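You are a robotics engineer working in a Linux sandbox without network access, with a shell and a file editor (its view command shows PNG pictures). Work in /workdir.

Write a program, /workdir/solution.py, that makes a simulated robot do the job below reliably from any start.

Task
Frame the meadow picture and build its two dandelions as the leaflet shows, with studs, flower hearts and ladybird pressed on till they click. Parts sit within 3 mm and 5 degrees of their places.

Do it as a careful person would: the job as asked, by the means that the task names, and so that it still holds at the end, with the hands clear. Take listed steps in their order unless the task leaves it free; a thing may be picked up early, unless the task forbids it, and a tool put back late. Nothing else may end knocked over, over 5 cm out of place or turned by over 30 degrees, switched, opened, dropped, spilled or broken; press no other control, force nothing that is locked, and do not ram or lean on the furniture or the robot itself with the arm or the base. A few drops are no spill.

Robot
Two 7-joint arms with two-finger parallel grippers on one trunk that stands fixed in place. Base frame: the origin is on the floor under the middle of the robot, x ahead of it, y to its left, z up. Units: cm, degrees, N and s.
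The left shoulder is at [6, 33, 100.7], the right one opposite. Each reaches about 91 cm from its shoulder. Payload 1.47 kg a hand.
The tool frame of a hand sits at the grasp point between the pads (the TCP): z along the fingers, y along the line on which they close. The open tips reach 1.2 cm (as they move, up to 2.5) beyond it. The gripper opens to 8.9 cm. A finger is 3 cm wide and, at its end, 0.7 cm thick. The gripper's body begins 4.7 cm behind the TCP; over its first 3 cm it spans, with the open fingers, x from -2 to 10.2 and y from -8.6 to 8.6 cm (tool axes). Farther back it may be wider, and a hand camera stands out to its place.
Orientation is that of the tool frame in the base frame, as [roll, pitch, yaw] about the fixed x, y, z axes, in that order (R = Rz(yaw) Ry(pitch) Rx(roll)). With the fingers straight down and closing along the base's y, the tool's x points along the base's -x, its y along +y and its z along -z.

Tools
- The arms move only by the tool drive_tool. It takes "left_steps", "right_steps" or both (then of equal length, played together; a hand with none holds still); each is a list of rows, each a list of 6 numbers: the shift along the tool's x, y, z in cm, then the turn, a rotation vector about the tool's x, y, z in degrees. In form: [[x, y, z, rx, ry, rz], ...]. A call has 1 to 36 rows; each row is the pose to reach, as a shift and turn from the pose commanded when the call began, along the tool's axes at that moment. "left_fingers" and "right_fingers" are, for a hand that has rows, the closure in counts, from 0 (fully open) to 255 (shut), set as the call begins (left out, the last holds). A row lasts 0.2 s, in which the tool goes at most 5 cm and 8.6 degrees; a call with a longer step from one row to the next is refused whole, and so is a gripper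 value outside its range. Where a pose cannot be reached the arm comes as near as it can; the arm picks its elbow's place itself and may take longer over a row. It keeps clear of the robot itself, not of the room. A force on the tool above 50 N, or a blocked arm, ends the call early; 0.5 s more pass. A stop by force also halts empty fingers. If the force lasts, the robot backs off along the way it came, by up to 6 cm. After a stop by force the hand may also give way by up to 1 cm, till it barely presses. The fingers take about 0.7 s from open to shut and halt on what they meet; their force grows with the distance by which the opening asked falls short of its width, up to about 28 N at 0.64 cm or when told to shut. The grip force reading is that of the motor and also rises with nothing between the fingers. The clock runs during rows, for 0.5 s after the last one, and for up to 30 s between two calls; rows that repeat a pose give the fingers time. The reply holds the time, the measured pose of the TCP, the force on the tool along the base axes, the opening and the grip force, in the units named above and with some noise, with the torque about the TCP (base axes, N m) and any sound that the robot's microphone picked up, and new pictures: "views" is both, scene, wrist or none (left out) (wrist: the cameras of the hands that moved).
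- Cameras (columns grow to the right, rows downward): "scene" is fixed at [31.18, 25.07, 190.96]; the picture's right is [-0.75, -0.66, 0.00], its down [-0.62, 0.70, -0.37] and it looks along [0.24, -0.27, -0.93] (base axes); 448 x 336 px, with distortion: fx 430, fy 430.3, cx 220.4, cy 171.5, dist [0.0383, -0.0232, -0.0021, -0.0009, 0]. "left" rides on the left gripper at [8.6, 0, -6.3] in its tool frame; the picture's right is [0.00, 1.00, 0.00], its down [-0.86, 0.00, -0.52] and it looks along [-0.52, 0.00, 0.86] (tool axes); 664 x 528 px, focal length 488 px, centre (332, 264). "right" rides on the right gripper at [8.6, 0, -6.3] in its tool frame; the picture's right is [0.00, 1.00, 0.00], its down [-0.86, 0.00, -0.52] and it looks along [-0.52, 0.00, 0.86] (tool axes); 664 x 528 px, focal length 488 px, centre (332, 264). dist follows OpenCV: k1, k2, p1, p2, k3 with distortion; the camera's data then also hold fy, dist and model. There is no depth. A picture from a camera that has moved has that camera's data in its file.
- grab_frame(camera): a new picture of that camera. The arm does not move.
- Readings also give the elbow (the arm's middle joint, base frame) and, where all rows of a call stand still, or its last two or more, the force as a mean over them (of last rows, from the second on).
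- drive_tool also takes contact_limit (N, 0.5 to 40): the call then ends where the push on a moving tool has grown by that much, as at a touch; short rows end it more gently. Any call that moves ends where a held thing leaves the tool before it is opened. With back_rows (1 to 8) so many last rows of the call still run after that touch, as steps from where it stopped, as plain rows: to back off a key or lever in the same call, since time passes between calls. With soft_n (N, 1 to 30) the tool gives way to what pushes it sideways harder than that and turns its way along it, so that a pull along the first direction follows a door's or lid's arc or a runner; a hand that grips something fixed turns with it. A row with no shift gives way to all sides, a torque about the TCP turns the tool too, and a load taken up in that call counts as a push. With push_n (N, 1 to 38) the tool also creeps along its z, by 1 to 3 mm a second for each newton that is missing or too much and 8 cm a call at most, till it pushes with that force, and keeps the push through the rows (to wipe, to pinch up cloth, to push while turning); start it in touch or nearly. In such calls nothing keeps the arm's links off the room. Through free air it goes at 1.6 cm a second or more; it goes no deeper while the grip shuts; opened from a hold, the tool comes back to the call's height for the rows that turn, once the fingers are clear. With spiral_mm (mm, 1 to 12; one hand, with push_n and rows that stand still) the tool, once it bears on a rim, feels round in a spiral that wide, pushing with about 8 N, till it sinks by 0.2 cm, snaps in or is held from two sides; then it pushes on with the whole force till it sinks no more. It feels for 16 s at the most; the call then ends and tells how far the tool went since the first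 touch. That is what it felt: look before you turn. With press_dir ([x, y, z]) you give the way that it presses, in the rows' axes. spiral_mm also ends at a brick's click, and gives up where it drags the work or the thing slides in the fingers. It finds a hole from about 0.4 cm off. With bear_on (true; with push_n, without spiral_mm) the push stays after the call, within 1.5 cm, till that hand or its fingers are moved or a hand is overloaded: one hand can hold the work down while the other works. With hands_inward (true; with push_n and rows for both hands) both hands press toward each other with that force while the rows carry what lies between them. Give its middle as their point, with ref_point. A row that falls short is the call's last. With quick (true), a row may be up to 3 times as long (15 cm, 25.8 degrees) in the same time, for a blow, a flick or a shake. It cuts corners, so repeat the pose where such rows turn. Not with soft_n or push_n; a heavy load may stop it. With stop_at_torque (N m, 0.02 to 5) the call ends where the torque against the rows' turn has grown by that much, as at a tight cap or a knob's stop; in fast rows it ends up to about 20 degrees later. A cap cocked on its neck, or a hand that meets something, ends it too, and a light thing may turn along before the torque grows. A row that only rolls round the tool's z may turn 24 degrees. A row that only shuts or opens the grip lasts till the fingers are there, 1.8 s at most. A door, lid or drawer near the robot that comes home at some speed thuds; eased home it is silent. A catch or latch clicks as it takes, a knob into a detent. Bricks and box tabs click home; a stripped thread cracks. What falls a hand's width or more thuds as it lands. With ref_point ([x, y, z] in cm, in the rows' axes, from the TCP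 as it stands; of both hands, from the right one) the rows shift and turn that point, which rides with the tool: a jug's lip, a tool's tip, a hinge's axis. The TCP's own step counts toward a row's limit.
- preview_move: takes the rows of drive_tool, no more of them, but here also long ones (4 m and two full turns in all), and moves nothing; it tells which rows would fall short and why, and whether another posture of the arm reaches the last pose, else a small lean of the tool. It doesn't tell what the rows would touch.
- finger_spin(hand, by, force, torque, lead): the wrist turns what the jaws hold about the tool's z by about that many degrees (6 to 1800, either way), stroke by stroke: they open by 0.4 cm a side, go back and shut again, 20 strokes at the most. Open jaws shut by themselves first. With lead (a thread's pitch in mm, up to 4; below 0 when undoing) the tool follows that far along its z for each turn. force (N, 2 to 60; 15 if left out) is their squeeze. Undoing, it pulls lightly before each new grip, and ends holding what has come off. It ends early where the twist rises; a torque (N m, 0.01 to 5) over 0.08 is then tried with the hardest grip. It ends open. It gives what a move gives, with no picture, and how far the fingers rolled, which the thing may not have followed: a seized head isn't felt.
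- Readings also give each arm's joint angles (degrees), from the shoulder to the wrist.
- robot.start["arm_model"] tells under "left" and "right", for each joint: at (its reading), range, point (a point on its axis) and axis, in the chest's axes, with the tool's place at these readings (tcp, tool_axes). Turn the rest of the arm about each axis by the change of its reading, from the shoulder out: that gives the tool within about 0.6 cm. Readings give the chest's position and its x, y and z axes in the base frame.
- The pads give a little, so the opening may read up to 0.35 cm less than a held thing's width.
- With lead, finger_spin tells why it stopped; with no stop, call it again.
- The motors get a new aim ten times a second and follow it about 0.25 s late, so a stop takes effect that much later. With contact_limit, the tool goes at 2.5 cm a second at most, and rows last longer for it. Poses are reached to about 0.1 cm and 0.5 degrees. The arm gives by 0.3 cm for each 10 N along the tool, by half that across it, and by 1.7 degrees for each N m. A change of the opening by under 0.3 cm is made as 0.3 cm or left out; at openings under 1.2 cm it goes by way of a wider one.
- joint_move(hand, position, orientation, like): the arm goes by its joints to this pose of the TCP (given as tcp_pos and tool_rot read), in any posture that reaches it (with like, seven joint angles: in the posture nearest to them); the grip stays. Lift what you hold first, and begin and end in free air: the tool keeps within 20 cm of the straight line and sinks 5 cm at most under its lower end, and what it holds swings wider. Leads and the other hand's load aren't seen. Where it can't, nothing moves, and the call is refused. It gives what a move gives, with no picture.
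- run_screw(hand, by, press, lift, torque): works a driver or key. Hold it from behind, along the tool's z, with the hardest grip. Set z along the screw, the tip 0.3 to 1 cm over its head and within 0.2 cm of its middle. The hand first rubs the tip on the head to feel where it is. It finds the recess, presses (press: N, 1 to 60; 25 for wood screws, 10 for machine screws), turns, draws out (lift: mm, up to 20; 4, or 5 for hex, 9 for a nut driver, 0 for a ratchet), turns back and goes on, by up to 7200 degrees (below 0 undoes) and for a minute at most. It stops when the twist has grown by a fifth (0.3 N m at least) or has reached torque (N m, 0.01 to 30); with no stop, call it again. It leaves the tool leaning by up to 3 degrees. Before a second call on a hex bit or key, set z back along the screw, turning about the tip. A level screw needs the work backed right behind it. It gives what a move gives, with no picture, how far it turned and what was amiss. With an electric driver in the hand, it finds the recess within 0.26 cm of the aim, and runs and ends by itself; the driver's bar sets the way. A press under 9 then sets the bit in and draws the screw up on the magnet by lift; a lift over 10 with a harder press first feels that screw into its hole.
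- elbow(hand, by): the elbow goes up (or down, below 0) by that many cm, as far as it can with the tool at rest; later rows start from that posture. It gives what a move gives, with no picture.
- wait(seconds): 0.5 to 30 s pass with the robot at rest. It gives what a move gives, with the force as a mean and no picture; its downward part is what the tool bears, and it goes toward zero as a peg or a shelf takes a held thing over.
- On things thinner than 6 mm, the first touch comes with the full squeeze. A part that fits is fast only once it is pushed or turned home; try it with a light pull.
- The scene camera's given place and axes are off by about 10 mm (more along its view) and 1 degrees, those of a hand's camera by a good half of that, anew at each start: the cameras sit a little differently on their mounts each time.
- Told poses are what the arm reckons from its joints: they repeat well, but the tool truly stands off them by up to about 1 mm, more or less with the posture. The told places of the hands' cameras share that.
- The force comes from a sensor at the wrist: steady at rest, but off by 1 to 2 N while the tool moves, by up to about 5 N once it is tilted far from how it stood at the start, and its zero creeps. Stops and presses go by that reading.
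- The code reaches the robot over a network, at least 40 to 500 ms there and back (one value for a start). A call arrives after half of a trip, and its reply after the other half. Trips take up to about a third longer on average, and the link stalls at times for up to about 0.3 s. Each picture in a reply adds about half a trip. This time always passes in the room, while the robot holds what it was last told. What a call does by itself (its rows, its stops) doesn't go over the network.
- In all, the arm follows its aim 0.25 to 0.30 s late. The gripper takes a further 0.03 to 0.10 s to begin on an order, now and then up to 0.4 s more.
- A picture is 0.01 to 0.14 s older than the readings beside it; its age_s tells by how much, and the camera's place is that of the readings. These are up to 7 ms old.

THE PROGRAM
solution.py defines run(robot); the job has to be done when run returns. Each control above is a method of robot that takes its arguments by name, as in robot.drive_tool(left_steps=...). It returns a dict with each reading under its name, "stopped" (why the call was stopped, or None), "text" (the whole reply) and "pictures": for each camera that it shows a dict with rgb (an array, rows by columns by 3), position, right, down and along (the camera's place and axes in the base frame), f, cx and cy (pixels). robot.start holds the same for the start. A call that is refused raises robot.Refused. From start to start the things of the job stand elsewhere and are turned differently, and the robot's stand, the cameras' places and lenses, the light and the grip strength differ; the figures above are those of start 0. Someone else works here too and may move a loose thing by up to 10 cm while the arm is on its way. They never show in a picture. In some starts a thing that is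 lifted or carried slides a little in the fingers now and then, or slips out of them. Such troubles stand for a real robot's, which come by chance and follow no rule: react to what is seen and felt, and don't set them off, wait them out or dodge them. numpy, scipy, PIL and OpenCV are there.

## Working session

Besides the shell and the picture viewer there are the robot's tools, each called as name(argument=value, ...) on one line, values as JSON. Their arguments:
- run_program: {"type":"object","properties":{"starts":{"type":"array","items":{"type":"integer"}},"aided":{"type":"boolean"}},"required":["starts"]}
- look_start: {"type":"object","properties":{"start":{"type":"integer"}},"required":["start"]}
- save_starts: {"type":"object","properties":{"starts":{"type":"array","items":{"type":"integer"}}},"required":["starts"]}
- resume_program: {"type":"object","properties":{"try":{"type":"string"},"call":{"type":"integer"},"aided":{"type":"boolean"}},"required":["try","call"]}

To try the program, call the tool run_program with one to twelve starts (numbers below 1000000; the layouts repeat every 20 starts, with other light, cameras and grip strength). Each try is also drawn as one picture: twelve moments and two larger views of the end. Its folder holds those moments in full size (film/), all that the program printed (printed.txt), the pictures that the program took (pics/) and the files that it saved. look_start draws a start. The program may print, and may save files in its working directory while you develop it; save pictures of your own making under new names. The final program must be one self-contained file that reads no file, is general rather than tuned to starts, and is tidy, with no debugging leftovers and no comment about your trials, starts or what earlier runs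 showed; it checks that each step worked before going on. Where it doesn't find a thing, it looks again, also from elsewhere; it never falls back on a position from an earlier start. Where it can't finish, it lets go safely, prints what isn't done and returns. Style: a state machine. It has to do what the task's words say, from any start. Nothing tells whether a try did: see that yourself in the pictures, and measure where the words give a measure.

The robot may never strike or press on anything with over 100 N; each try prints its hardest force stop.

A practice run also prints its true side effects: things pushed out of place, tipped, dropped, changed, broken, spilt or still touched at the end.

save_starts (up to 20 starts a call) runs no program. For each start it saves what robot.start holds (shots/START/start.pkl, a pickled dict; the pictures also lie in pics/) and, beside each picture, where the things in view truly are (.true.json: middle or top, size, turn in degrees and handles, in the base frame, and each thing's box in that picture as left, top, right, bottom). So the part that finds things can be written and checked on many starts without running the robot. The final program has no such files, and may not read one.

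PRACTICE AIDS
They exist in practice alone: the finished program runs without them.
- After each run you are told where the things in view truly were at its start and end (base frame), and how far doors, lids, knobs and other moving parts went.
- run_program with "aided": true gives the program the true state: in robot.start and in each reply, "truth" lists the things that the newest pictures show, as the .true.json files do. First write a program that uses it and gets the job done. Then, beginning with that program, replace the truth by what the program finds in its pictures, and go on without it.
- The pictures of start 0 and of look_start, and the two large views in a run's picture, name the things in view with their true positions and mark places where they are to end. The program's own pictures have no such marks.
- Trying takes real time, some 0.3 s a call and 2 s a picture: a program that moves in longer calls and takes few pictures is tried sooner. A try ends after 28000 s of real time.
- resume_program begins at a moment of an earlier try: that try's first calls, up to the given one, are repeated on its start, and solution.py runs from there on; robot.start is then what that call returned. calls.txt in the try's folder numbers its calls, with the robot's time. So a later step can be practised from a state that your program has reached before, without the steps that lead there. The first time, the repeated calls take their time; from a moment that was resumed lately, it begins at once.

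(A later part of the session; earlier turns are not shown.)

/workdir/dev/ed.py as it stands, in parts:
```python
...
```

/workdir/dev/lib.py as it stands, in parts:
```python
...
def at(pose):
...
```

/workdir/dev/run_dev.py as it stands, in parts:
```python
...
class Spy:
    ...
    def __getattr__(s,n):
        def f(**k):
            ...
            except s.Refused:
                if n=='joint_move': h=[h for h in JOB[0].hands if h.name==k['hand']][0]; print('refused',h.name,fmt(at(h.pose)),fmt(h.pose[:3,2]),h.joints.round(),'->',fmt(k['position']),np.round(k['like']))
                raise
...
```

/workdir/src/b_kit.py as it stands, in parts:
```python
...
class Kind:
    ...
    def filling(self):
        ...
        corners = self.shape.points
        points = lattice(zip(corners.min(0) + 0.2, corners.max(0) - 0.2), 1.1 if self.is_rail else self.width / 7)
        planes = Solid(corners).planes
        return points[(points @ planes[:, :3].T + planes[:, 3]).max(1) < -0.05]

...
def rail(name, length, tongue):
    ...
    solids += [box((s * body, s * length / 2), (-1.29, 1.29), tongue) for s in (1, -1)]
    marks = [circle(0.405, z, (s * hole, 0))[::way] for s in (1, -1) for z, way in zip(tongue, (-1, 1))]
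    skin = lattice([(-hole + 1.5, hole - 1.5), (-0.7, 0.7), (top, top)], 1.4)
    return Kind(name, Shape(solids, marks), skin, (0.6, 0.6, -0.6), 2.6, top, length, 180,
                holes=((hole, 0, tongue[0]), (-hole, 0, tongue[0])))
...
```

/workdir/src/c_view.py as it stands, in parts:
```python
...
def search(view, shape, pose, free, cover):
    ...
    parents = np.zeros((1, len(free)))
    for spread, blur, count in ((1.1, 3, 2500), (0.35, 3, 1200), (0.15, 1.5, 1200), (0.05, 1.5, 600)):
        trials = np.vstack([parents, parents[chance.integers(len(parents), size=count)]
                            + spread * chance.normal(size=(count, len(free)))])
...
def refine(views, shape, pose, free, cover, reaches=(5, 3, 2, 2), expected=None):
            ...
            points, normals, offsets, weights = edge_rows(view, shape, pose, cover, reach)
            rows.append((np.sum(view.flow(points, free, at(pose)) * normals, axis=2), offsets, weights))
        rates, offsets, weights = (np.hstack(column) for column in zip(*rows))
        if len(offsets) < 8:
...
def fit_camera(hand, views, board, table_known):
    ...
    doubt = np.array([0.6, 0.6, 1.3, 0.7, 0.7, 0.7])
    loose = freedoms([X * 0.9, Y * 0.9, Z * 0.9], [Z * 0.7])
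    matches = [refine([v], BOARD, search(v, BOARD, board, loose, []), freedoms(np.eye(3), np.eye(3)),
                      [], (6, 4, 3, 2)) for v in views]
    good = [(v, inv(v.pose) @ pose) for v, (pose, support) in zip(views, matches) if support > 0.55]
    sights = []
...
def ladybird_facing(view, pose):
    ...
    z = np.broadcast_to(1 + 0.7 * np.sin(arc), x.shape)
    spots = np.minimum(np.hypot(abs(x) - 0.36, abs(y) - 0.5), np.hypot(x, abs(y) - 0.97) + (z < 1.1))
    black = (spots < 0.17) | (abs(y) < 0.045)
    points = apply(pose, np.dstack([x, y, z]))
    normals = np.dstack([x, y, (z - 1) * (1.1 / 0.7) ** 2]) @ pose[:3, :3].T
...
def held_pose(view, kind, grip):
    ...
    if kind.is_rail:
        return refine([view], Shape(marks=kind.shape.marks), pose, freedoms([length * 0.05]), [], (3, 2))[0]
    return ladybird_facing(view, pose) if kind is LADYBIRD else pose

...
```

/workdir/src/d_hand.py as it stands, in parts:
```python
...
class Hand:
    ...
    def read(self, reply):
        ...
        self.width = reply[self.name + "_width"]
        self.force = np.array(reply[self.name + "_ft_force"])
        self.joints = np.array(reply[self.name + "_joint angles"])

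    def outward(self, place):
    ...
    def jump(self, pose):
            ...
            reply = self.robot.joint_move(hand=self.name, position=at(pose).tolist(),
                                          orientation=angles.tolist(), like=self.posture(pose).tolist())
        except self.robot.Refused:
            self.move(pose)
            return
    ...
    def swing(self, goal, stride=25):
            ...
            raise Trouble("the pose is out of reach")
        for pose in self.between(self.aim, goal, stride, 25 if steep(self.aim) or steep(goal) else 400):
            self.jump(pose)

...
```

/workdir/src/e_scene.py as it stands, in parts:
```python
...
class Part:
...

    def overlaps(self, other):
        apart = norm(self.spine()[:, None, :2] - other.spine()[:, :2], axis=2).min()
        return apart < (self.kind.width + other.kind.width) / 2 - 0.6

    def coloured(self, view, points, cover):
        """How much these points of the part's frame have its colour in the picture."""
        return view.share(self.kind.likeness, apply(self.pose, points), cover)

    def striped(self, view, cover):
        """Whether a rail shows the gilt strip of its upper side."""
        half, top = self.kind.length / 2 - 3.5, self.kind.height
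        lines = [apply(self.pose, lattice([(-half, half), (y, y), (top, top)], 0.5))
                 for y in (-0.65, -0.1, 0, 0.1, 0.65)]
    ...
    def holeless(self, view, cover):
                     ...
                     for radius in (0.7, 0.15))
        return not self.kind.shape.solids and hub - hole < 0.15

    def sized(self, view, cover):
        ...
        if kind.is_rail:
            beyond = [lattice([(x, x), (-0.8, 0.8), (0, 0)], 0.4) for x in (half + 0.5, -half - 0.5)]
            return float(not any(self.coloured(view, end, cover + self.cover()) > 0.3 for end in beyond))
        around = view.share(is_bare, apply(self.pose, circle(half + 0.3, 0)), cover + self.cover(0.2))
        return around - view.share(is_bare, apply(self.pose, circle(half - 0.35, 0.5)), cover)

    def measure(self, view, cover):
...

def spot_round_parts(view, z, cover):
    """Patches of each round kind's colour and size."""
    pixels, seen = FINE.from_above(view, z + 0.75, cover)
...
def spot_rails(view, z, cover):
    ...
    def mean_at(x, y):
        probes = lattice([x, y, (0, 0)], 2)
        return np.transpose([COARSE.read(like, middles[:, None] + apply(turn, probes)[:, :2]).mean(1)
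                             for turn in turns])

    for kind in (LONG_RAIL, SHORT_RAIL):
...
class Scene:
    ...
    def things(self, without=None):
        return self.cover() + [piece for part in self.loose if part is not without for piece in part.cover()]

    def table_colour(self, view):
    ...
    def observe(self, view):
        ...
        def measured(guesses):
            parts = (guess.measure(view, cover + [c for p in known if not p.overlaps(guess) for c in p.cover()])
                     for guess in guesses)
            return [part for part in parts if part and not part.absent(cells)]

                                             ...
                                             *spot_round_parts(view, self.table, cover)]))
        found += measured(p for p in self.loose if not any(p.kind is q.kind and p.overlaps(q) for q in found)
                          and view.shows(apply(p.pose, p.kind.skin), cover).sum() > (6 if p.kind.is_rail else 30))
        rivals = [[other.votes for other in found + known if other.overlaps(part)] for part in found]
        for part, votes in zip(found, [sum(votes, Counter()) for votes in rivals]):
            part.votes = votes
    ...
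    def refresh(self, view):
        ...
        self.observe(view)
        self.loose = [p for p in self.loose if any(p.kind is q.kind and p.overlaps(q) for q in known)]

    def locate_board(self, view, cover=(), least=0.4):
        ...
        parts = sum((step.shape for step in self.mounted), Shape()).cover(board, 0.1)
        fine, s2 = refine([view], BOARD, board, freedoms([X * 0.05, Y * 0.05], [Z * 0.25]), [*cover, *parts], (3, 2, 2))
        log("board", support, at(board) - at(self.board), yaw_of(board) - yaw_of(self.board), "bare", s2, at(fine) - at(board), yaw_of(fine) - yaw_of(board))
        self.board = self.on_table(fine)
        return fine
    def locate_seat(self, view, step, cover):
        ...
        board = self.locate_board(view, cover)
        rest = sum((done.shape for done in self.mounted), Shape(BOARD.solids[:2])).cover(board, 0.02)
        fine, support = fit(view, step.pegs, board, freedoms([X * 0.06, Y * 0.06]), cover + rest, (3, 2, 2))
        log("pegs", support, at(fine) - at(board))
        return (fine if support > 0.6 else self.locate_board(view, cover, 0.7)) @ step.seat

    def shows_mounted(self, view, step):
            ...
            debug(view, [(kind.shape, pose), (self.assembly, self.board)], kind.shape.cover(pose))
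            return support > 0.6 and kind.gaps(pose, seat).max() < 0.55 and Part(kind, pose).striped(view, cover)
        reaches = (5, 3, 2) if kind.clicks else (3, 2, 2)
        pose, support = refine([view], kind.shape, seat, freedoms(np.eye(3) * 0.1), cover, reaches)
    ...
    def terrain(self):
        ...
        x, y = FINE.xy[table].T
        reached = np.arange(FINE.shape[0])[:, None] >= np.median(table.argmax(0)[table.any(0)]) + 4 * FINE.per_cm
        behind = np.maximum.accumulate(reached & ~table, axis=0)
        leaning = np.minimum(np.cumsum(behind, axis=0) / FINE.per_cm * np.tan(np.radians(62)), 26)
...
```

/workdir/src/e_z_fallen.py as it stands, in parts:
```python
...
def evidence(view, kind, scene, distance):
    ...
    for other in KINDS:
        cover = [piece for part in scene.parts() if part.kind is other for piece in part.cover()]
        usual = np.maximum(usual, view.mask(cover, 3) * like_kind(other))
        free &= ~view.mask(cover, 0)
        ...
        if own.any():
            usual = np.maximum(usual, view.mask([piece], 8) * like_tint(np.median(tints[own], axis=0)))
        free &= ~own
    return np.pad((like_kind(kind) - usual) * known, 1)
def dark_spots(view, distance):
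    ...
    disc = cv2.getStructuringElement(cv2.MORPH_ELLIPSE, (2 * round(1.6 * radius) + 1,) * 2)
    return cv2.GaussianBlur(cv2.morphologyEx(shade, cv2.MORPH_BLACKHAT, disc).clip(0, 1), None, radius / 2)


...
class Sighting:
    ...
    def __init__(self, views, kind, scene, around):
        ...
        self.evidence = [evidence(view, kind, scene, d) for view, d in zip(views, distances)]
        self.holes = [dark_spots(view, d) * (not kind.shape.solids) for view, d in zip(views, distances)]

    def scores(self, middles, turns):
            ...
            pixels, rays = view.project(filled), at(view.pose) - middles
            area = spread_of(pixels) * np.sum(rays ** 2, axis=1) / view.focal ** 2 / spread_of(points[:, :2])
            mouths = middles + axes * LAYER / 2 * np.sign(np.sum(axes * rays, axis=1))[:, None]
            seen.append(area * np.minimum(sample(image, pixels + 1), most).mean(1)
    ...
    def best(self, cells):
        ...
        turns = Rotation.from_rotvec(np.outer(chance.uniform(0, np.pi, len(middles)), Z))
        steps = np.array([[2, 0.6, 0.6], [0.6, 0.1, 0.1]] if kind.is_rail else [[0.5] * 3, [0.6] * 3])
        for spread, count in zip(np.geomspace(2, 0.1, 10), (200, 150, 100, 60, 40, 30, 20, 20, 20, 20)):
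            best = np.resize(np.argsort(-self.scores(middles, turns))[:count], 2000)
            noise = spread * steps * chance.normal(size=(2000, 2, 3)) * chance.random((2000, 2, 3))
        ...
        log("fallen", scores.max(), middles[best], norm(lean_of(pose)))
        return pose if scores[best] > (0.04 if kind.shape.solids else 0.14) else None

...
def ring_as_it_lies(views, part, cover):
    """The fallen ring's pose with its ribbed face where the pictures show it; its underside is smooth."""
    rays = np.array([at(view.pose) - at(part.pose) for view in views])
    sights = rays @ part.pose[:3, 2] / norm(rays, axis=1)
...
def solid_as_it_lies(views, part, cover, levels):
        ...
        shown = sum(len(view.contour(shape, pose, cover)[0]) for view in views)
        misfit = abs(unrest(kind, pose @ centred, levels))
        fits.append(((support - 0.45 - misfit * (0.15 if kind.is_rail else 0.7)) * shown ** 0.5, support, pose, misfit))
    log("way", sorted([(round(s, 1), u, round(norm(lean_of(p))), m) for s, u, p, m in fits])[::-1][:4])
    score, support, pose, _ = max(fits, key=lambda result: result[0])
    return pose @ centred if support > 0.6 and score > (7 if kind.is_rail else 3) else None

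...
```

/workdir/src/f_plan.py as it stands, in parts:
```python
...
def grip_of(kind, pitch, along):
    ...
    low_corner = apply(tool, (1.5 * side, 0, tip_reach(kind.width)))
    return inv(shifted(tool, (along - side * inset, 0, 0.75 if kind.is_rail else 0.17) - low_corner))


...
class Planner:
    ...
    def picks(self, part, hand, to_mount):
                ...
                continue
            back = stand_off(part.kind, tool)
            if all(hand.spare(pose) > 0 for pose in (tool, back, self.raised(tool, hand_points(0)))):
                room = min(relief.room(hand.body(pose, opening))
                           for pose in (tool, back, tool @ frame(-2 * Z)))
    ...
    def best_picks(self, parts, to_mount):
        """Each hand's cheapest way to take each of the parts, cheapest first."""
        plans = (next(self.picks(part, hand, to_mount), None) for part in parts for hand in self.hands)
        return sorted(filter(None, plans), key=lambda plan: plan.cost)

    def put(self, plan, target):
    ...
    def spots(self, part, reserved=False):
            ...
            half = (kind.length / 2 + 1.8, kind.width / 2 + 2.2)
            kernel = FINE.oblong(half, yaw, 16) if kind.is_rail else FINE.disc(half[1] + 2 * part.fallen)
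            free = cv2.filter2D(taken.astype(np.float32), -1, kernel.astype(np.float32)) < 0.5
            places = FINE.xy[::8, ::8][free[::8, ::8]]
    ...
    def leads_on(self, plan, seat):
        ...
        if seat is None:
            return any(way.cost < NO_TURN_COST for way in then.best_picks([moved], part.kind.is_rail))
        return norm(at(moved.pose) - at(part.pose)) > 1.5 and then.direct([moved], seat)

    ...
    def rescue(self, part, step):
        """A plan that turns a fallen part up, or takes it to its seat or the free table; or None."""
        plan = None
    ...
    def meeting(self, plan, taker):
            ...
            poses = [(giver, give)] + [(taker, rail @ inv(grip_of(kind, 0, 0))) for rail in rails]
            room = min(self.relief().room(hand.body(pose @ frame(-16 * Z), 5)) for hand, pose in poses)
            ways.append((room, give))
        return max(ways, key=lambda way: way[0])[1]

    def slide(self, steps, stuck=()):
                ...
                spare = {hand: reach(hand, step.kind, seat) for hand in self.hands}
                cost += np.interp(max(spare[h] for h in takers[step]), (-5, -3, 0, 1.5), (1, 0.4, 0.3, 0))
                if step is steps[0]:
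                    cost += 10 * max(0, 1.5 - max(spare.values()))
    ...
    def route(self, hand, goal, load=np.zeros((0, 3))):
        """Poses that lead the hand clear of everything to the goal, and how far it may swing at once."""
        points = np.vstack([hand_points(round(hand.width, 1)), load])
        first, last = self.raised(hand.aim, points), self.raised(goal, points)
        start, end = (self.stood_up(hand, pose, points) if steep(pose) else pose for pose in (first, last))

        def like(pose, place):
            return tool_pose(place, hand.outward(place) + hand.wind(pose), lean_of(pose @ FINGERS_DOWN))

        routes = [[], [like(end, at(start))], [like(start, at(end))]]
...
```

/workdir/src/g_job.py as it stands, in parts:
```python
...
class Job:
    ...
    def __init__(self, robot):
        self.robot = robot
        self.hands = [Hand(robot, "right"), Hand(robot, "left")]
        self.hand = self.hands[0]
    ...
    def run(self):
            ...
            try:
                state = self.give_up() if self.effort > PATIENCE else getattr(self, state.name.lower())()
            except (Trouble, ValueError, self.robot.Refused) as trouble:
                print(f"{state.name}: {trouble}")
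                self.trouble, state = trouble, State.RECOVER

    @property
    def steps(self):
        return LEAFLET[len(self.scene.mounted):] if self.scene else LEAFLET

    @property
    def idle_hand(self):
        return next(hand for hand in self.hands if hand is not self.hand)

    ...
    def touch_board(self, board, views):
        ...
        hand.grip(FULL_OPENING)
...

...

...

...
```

```bash
cd /workdir && cat > dev/x1.py <<'EOF'
from ed import *
import os; os.chdir('/workdir/src')
sub('b_kit.py',
('''        points = lattice(zip(corners.min(0) + 0.2, corners.max(0) - 0.2), 1.1 if self.is_rail else self.width / 7)
''','''        step = 1.1 if self.is_rail else self.width / 7
        points = lattice(zip(corners.min(0) + 0.2, corners.max(0) - 0.2), step)
'''),
('''    marks = [circle(0.405, z, (s * hole, 0))[::way] for s in (1, -1) for z, way in zip(tongue, (-1, 1))]
''','''    marks = [circle(0.405, z, (s * hole, 0))[::way]
             for s in (1, -1) for z, way in zip(tongue, (-1, 1))]
'''))
sub('c_view.py',
('''    for spread, blur, count in ((1.1, 3, 2500), (0.35, 3, 1200), (0.15, 1.5, 1200), (0.05, 1.5, 600)):
''','''    rounds = ((1.1, 3, 2500), (0.35, 3, 1200), (0.15, 1.5, 1200), (0.05, 1.5, 600))
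    for spread, blur, count in rounds:
'''),
('''            rows.append((np.sum(view.flow(points, free, at(pose)) * normals, axis=2), offsets, weights))
''','''            rates = np.sum(view.flow(points, free, at(pose)) * normals, axis=2)
            rows.append((rates, offsets, weights))
'''),
('''    loose = freedoms([X * 0.9, Y * 0.9, Z * 0.9], [Z * 0.7])
    matches = [refine([v], BOARD, search(v, BOARD, board, loose, []), freedoms(np.eye(3), np.eye(3)),
                      [], (6, 4, 3, 2)) for v in views]
''','''    coarse, fine = freedoms(0.9 * np.eye(3), [Z * 0.7]), freedoms(np.eye(3), np.eye(3))
    matches = [refine([v], BOARD, search(v, BOARD, board, coarse, []), fine, [], (6, 4, 3, 2))
               for v in views]
'''),
('''    spots = np.minimum(np.hypot(abs(x) - 0.36, abs(y) - 0.5), np.hypot(x, abs(y) - 0.97) + (z < 1.1))
''','''    spots = np.minimum(np.hypot(abs(x) - 0.36, abs(y) - 0.5),
                       np.hypot(x, abs(y) - 0.97) + (z < 1.1))
'''),
('''        return refine([view], Shape(marks=kind.shape.marks), pose, freedoms([length * 0.05]), [], (3, 2))[0]
''','''        holes = Shape(marks=kind.shape.marks)
        return refine([view], holes, pose, freedoms([length * 0.05]), [], (3, 2))[0]
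'''))
sub('d_hand.py',
('''                                          orientation=angles.tolist(), like=self.posture(pose).tolist())
''','''                                          orientation=angles.tolist(),
                                          like=self.posture(pose).tolist())
'''),
('''        for pose in self.between(self.aim, goal, stride, 25 if steep(self.aim) or steep(goal) else 400):
''','''        turn_step = 25 if steep(self.aim) or steep(goal) else 400
        for pose in self.between(self.aim, goal, stride, turn_step):
'''))
sub('e_scene.py',
('''            beyond = [lattice([(x, x), (-0.8, 0.8), (0, 0)], 0.4) for x in (half + 0.5, -half - 0.5)]
            return float(not any(self.coloured(view, end, cover + self.cover()) > 0.3 for end in beyond))
        around = view.share(is_bare, apply(self.pose, circle(half + 0.3, 0)), cover + self.cover(0.2))
        return around - view.share(is_bare, apply(self.pose, circle(half - 0.35, 0.5)), cover)
''','''            cover = cover + self.cover()
            beyond = [lattice([(x, x), (-0.8, 0.8), (0, 0)], 0.4) for x in (half + 0.5, -half - 0.5)]
            return float(not any(self.coloured(view, end, cover) > 0.3 for end in beyond))
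        outside, inside = apply(self.pose, [circle(half + 0.3, 0), circle(half - 0.35, 0.5)])
        return (view.share(is_bare, outside, cover + self.cover(0.2))
                - view.share(is_bare, inside, cover))
'''.replace('''beyond = [lattice([(x, x), (-0.8, 0.8), (0, 0)], 0.4) for x in (half + 0.5, -half - 0.5)]''','''beyond = [lattice([(x, x), (-0.8, 0.8), (0, 0)], 0.4)
                      for x in (half + 0.5, -half - 0.5)]''')),
('''        return np.transpose([COARSE.read(like, middles[:, None] + apply(turn, probes)[:, :2]).mean(1)
                             for turn in turns])
''','''        places = (middles[:, None] + apply(turn, probes)[:, :2] for turn in turns)
        return np.transpose([COARSE.read(like, place).mean(1) for place in places])
'''),
('''    def overlaps(self, other):
        apart = norm(self.spine()[:, None, :2] - other.spine()[:, :2], axis=2).min()
        return apart < (self.kind.width + other.kind.width) / 2 - 0.6
''','''    def overlaps(self, other):
        apart = norm(self.spine()[:, None, :2] - other.spine()[:, :2], axis=2).min()
        return apart < (self.kind.width + other.kind.width) / 2 - 0.6

    def among(self, parts):
        """Whether one of these parts is of its kind and lies in its place."""
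        return any(other.kind is self.kind and self.overlaps(other) for other in parts)

    def in_sight(self, view, cover):
        shown = view.shows(apply(self.pose, self.kind.skin), cover).sum()
        return shown > (6 if self.kind.is_rail else 30)
'''),
('''def spot_round_parts(view, z, cover):
''','''def cover_of(parts):
    return [piece for part in parts for piece in part.cover()]


def spot_round_parts(view, z, cover):
'''),
('''        return self.cover() + [piece for part in self.loose if part is not without for piece in part.cover()]
''','''        return self.cover() + cover_of(part for part in self.loose if part is not without)
'''),
('''            parts = (guess.measure(view, cover + [c for p in known if not p.overlaps(guess) for c in p.cover()])
''','''            parts = (guess.measure(view, cover + cover_of(p for p in known if not p.overlaps(guess)))
'''.replace("(guess.measure(view, cover + cover_of(p for p in known if not p.overlaps(guess)))","(one.measure(view, cover + cover_of(p for p in known if not p.overlaps(one)))")),
('''                     for guess in guesses)
            return [part''','''                     for one in guesses)
            return [part'''),
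('''        found += measured(p for p in self.loose if not any(p.kind is q.kind and p.overlaps(q) for q in found)
                          and view.shows(apply(p.pose, p.kind.skin), cover).sum() > (6 if p.kind.is_rail else 30))
        rivals = [[other.votes for other in found + known if other.overlaps(part)] for part in found]
''','''        found += measured(p for p in self.loose if not p.among(found) and p.in_sight(view, cover))
        rivals = [[p.votes for p in found + known if p.overlaps(part)] for part in found]
'''),
('''        self.loose = [p for p in self.loose if any(p.kind is q.kind and p.overlaps(q) for q in known)]
''','''        self.loose = [part for part in self.loose if part.among(known)]
'''),
('''        fine, s2 = refine([view], BOARD, board, freedoms([X * 0.05, Y * 0.05], [Z * 0.25]), [*cover, *parts], (3, 2, 2))
        log("board", support, at(board) - at(self.board), yaw_of(board) - yaw_of(self.board), "bare", s2, at(fine) - at(board), yaw_of(fine) - yaw_of(board))
''','''        free = freedoms([X * 0.05, Y * 0.05], [Z * 0.25])
        fine = refine([view], BOARD, board, free, [*cover, *parts], (3, 2, 2))[0]
        log("board", support, at(board) - at(self.board), yaw_of(board) - yaw_of(self.board), "bare", at(fine) - at(board), yaw_of(fine) - yaw_of(board))
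'''),
('''        rest = sum((done.shape for done in self.mounted), Shape(BOARD.solids[:2])).cover(board, 0.02)
        fine, support = fit(view, step.pegs, board, freedoms([X * 0.06, Y * 0.06]), cover + rest, (3, 2, 2))
''','''        rest = sum((done.shape for done in self.mounted), Shape(BOARD.solids[:2]))
        fine, support = fit(view, step.pegs, board, freedoms([X * 0.06, Y * 0.06]),
                            cover + rest.cover(board, 0.02), (3, 2, 2))
'''),
('''            return support > 0.6 and kind.gaps(pose, seat).max() < 0.55 and Part(kind, pose).striped(view, cover)
''','''            return (support > 0.6 and kind.gaps(pose, seat).max() < 0.55
                    and Part(kind, pose).striped(view, cover))
'''),
('''        reached = np.arange(FINE.shape[0])[:, None] >= np.median(table.argmax(0)[table.any(0)]) + 4 * FINE.per_cm
''','''        front_edge = np.median(table.argmax(0)[table.any(0)])
        reached = np.arange(FINE.shape[0])[:, None] >= front_edge + 4 * FINE.per_cm
'''))
sub('e_z_fallen.py',
('''        cover = [piece for part in scene.parts() if part.kind is other for piece in part.cover()]
''','''        cover = cover_of(part for part in scene.parts() if part.kind is other)
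'''),
('''            usual = np.maximum(usual, view.mask([piece], 8) * like_tint(np.median(tints[own], axis=0)))
''','''            alike = like_tint(np.median(tints[own], axis=0))
            usual = np.maximum(usual, view.mask([piece], 8) * alike)
'''),
('''    return cv2.GaussianBlur(cv2.morphologyEx(shade, cv2.MORPH_BLACKHAT, disc).clip(0, 1), None, radius / 2)
''','''    darkness = cv2.morphologyEx(shade, cv2.MORPH_BLACKHAT, disc).clip(0, 1)
    return cv2.GaussianBlur(darkness, None, radius / 2)
'''),
('''        self.holes = [dark_spots(view, d) * (not kind.shape.solids) for view, d in zip(views, distances)]
''','''        self.holes = [dark_spots(view, d) * kind.is_ring for view, d in zip(views, distances)]
'''),
('''            area = spread_of(pixels) * np.sum(rays ** 2, axis=1) / view.focal ** 2 / spread_of(points[:, :2])
''','''            scale = np.sum(rays ** 2, axis=1) / view.focal ** 2
            area = spread_of(pixels) * scale / spread_of(points[:, :2])
'''),
('''        steps = np.array([[2, 0.6, 0.6], [0.6, 0.1, 0.1]] if kind.is_rail else [[0.5] * 3, [0.6] * 3])
        for spread, count in zip(np.geomspace(2, 0.1, 10), (200, 150, 100, 60, 40, 30, 20, 20, 20, 20)):
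''','''        steps = np.array([[2, 0.6, 0.6], [0.6, 0.1, 0.1]] if kind.is_rail else [[0.5], [0.6]])
        survivors = (200, 150, 100, 60, 40, 30, 20, 20, 20, 20)
        for spread, count in zip(np.geomspace(2, 0.1, len(survivors)), survivors):
'''),
('''(0.04 if kind.shape.solids else 0.14)''','''(0.14 if kind.is_ring else 0.04)'''),
('''    """The fallen ring's pose with its ribbed face where the pictures show it; its underside is smooth."""
''','''    """The fallen ring's pose, by its faces: the upper one is ribbed, the underside smooth."""
'''),
('''        misfit = abs(unrest(kind, pose @ centred, levels))
        fits.append(((support - 0.45 - misfit * (0.15 if kind.is_rail else 0.7)) * shown ** 0.5, support, pose, misfit))
    log("way", sorted([(round(s, 1), u, round(norm(lean_of(p))), m) for s, u, p, m in fits])[::-1][:4])
    score, support, pose, _ = max(fits, key=lambda result: result[0])
''','''        misfit = abs(unrest(kind, pose @ centred, levels)) * (0.15 if kind.is_rail else 0.7)
        fits.append(((support - 0.45 - misfit) * shown ** 0.5, support, pose))
    log("way", sorted([(round(s, 1), u, round(norm(lean_of(p)))) for s, u, p in fits])[::-1][:4])
    score, support, pose = max(fits, key=lambda result: result[0])
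'''),
('''    if kind.shape.solids:
        levels = np.dstack([FINE.morph(scene.heights(), way, 0.4) for way in (cv2.MORPH_ERODE, cv2.MORPH_DILATE)])
        pose = solid_as_it_lies(views, part, cover, levels)
    else:
        pose = ring_as_it_lies(views, part, cover)
''','''    if kind.is_ring:
        pose = ring_as_it_lies(views, part, cover)
    else:
        levels = np.dstack([FINE.morph(scene.heights(), way, 0.4)
                            for way in (cv2.MORPH_ERODE, cv2.MORPH_DILATE)])
        pose = solid_as_it_lies(views, part, cover, levels)
'''))
sub('b_kit.py',
('''    @property
    def middle(self):
        return Z''','''    @property
    def is_ring(self):
        return not self.shape.solids

    @property
    def middle(self):
        return Z'''))
sub('e_scene.py',('return not self.kind.shape.solids and hub','return self.kind.is_ring and hub'))
sub('f_plan.py',
('''    return inv(shifted(tool, (along - side * inset, 0, 0.75 if kind.is_rail else 0.17) - low_corner))
''','''    clearance = 0.75 if kind.is_rail else 0.17
    return inv(shifted(tool, (along - side * inset, 0, clearance) - low_corner))
'''),
('''            back = stand_off(part.kind, tool)
            if all(hand.spare(pose) > 0 for pose in (tool, back, self.raised(tool, hand_points(0)))):
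''','''            back, lifted = stand_off(part.kind, tool), self.raised(tool, hand_points(0))
            if all(hand.spare(pose) > 0 for pose in (tool, back, lifted)):
'''),
('''        plans = (next(self.picks(part, hand, to_mount), None) for part in parts for hand in self.hands)
''','''        plans = (next(self.picks(part, hand, to_mount), None)
                 for part, hand in product(parts, self.hands))
'''),
('''            kernel = FINE.oblong(half, yaw, 16) if kind.is_rail else FINE.disc(half[1] + 2 * part.fallen)
''','''            radius = half[1] + 2 * part.fallen
            kernel = FINE.oblong(half, yaw, 16) if kind.is_rail else FINE.disc(radius)
'''),
('''            return any(way.cost < NO_TURN_COST for way in then.best_picks([moved], part.kind.is_rail))
''','''            ways = then.best_picks([moved], part.kind.is_rail)
            return any(way.cost < NO_TURN_COST for way in ways)
'''),
('''"""A plan that turns a fallen part up, or takes it to its seat or the free table; or None."""''','''"""A plan that turns a fallen part up, or takes it to its seat or a free spot; or None."""'''),
('''            room = min(self.relief().room(hand.body(pose @ frame(-16 * Z), 5)) for hand, pose in poses)
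            ways.append((room, give))
''','''            bodies = (hand.body(pose @ frame(-16 * Z), 5) for hand, pose in poses)
            ways.append((min(map(self.relief().room, bodies)), give))
'''),
('''                cost += np.interp(max(spare[h] for h in takers[step]), (-5, -3, 0, 1.5), (1, 0.4, 0.3, 0))
''','''                cost += np.interp(max(spare[hand] for hand in takers[step]),
                                  (-5, -3, 0, 1.5), (1, 0.4, 0.3, 0))
'''),
('''"""Poses that lead the hand clear of everything to the goal, and how far it may swing at once."""''','''"""Poses that lead the hand clear of everything to the goal, and its stride between them."""'''.replace("lead the hand clear of everything to the goal, and its stride between them","lead the hand safely to the goal, and how far it may swing at once")),
('''        start, end = (self.stood_up(hand, pose, points) if steep(pose) else pose for pose in (first, last))
''','''        start, end = (self.stood_up(hand, pose, points) if steep(pose) else pose
                      for pose in (first, last))
'''),
('''            return tool_pose(place, hand.outward(place) + hand.wind(pose), lean_of(pose @ FINGERS_DOWN))
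''','''            yaw = hand.outward(place) + hand.wind(pose)
            return tool_pose(place, yaw, lean_of(pose @ FINGERS_DOWN))
'''))
sub('g_job.py',
('''        self.robot = robot
''','''        self.setbacks = (Trouble, robot.Refused, ValueError, IndexError, cv2.error)
'''),
('''            try:
                state = self.give_up() if self.effort > PATIENCE else getattr(self, state.name.lower())()
            except (Trouble, ValueError, self.robot.Refused) as trouble:
''','''            if self.effort > PATIENCE:
                state = State.GIVE_UP
            try:
                state = getattr(self, state.name.lower())()
            except self.setbacks as trouble:
'''),
('''        places = (apply(board, (-6, 4 * hand.side, 16)), at(hand.aim))
        hand.swing(hand.first_in_reach(*(tool_pose(p, yaw_of(board) + 90 * hand.side) for p in places)))
''','''        yaw, middle = yaw_of(board) + 90 * hand.side, apply(board, (-6, 4 * hand.side, 16))
        hand.swing(hand.first_in_reach(tool_pose(middle, yaw), tool_pose(at(hand.aim), yaw)))
'''),
('''"""Decides what comes next: a rescue, a search, a slide of the board, a relay or a mounting."""''','''"""Decides what is next: a rescue, a search, a slide of the board, a relay or a mounting."""'''.replace("Decides what is next: a rescue, a search, a slide of the board, a relay or a mounting","Decides between a rescue, a search, a slide of the board, a relay and a mounting")),
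('''        return State.GIVE_UP if self.impasses > 3 else State.FIND_FALLEN if part.fallen else State.FIND_MOVED
''','''        if self.impasses > 3:
            return State.GIVE_UP
        return State.FIND_FALLEN if part.fallen else State.FIND_MOVED
'''),
('''"""Passes a rail that is held the wrong way up to the other hand, which takes it from above."""''','''"""Passes a rail that is held the wrong way up to the other hand, which takes its top."""'''),
('''            self.seat = twisted(self.seat, np.r_[0, 0, 0, Z * (0, 0, 0.5, -0.5)[plan.tries - 1]], hole)
''','''            swivel = (0, 0, 0.5, -0.5)[plan.tries - 1]
            self.seat = twisted(self.seat, np.r_[0, 0, 0, Z * swivel], hole)
'''),
('''"""Draws a rail toward the corner at its low end, so that the other end clears its neighbour."""''','''"""Draws a rail toward the corner at its low end, so that its other end can sink too."""'''),
('''"""Puts the board back where it stood, and takes the hand away to where it sees the picture."""''','''"""Puts the board back where it stood, and takes the hand clear of it."""'''),
('''        cells = FINE.within(0.6 * distance, place) & (sum(FINE.within(2, miss) for miss in self.misses) < 2)
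''','''        missed = sum(FINE.within(2, miss) for miss in self.misses)
        cells = FINE.within(0.6 * distance, place) & (missed < 2)
'''),
('''            near = any(p.kind is lost.kind and norm(at(p.pose) - at(lost.pose)) < 14 for p in scene.loose)
''','''            near = any(part.kind is lost.kind and norm(at(part.pose) - at(lost.pose)) < 14
                       for part in scene.loose)
'''),
('''        scene, before = self.scene, self.scene.board
''','''        scene, plan, before = self.scene, self.plan, self.scene.board
'''),
('''            load = self.plan.part.kind.shape.cover(view.tool @ self.plan.grip, 0.2) if self.holding else []
''','''            load = plan.part.kind.shape.cover(view.tool @ plan.grip, 0.2) if self.holding else []
'''),
('''        with suppress(Trouble, ValueError, self.robot.Refused):
            if self.holding and self''','''        with suppress(*self.setbacks):
            if self.holding and self'''),
('''        with suppress(Trouble, ValueError, self.robot.Refused):
            if self.holding:''','''        with suppress(*self.setbacks):
            if self.holding:'''),
('''step.kind.clicks and not self.hand.clicked''','''step.kind.clicks and not self.plan.hand.clicked'''),
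('''        if kind.shape.solids:
            self.measure_grip''','''        if not kind.is_ring:
            self.measure_grip'''),
)
EOF
python3 dev/x1.py && awk 'length>100 && $0 !~ /^ *(log|debug)\(/ {print FILENAME":"FNR":"length": "$0}' src/[a-g]_*.py; grep -n "self.robot" src/g_job.py; grep -n "job.robot\|\.robot\b" dev/run_dev.py dev/slip2.py dev/resume_part.py
```

```text
(no output)
```

```bash
cd /workdir && cat > dev/final.py <<'EOF'
import glob,re,ast,sys
parts=[open(f).read().strip('\n') for f in sorted(glob.glob('/workdir/src/[a-g]_*.py'))]
s='\n\n\n'.join(parts)+'\n\n\ndef run(robot):\n    Job(robot).run()\n'
s=''.join(l for l in s.splitlines(True) if not re.match(r' *(log|debug)\(',l))
tree=ast.parse(s)
names=[n.id for n in ast.walk(tree) if isinstance(n,ast.Name) and isinstance(n.ctx,ast.Load)]
attrs=[n.attr for n in ast.walk(tree) if isinstance(n,ast.Attribute) and isinstance(n.ctx,ast.Load)]
states=set(x.lower() for x in re.findall(r'    (\w+) = auto',s))
for n in ast.walk(tree):
    if isinstance(n,(ast.Import,ast.ImportFrom)):
        for a in n.names:
            if (a.asname or a.name) not in names: print('unused import',a.name)
    if isinstance(n,(ast.FunctionDef,ast.ClassDef)) and n.name not in names+attrs and n.name not in states and not n.name.startswith('__'): print('unused def',n.name)
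    if isinstance(n,ast.Attribute) and isinstance(n.ctx,ast.Store) and n.attr not in attrs: print('unused attr',n.attr,n.lineno)
    if isinstance(n,ast.FunctionDef):
        loads={m.id for m in ast.walk(n) if isinstance(m,ast.Name) and isinstance(m.ctx,ast.Load)}
        for m in ast.walk(n):
            if isinstance(m,ast.Name) and isinstance(m.ctx,ast.Store) and m.id not in loads and m.id!='_': print('unused local',n.name,m.id)
            if isinstance(m,ast.arg) and m.arg not in loads and m.arg not in('self','_'): print('unused arg',n.name,m.arg)
for n in tree.body:
    if isinstance(n,ast.Assign):
        for m in ast.walk(n):
            if isinstance(m,ast.Name) and isinstance(m.ctx,ast.Store) and m.id not in names: print('unused global',m.id)
import builtins
defined={n.id for n in ast.walk(tree) if isinstance(n,ast.Name) and isinstance(n.ctx,ast.Store)}|{n.name for n in ast.walk(tree) if isinstance(n,(ast.FunctionDef,ast.ClassDef))}|{n.arg for n in ast.walk(tree) if isinstance(n,ast.arg)}|{a.asname or a.name for n in ast.walk(tree) if isinstance(n,(ast.Import,ast.ImportFrom)) for a in n.names}|set(dir(builtins))|{n.name for n in ast.walk(tree) if isinstance(n,ast.ExceptHandler)}
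print('undefined',set(names)-defined,'lines',s.count('\n'),'longest',max(map(len,s.splitlines())))
open('/workdir/solution.py','w').write(s)
EOF
python3 dev/final.py && export OMP_NUM_THREADS=1 && python3 -c "
import solution; print(len(solution.LEAFLET))" && grep -n "log\b\|debug\|open(\|pickle\|truth" solution.py | head -20; ls runs | tail -5; df -h /workdir | tail -1; du -sh runs
```

```text
unused attr force 801
unused attr joints 802
undefined set() lines 2407 longest 100
17
355:        logs = np.log(self.smooth + 8)
356:        base = np.log(self.hand.table_colour + 8)
1329:    shade, radius = np.log(view.smooth.sum(2) + 24), 0.37 * view.focal / distance
1395:    shade = np.log(sample(view.smooth, view.project(points[None]))[0].sum(1) + 24)
042_start39
042_start43
042_start48
042_start49
042_start55
/dev/vda        252G   13G   69G  16% /
12G	runs
```

```bash
cd /workdir && cat > dev/x1.py <<'EOF'
from ed import *
import os; os.chdir('/workdir/src')
sub('d_hand.py',('''        self.force = np.array(reply[self.name + "_ft_force"])
        self.joints = np.array(reply[self.name + "_joint angles"])
''',''))
sub('../dev/run_dev.py',('h.joints.round(),',''))
EOF
python3 dev/x1.py; grep -n "\.force\b\|\.joints\b" dev/slip2.py dev/run_dev.py dev/resume_part.py src/*.py; python3 dev/final.py; rm -rf runs/00* runs/01* ; du -sh runs
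```

```text
dev/slip2.py:6:        if _rng[0] is None: _rng[0]=np.random.default_rng([SEED,int(abs(hand.joints.sum())*10)])
undefined set() lines 2405 longest 100
11G	runs
```

```bash
cd /workdir && sed -i 's/abs(hand.joints.sum())\*10/abs(at(hand.pose).sum())*10/' dev/slip2.py && cp solution.py v/final_1.py
```

```text
(no output)
```

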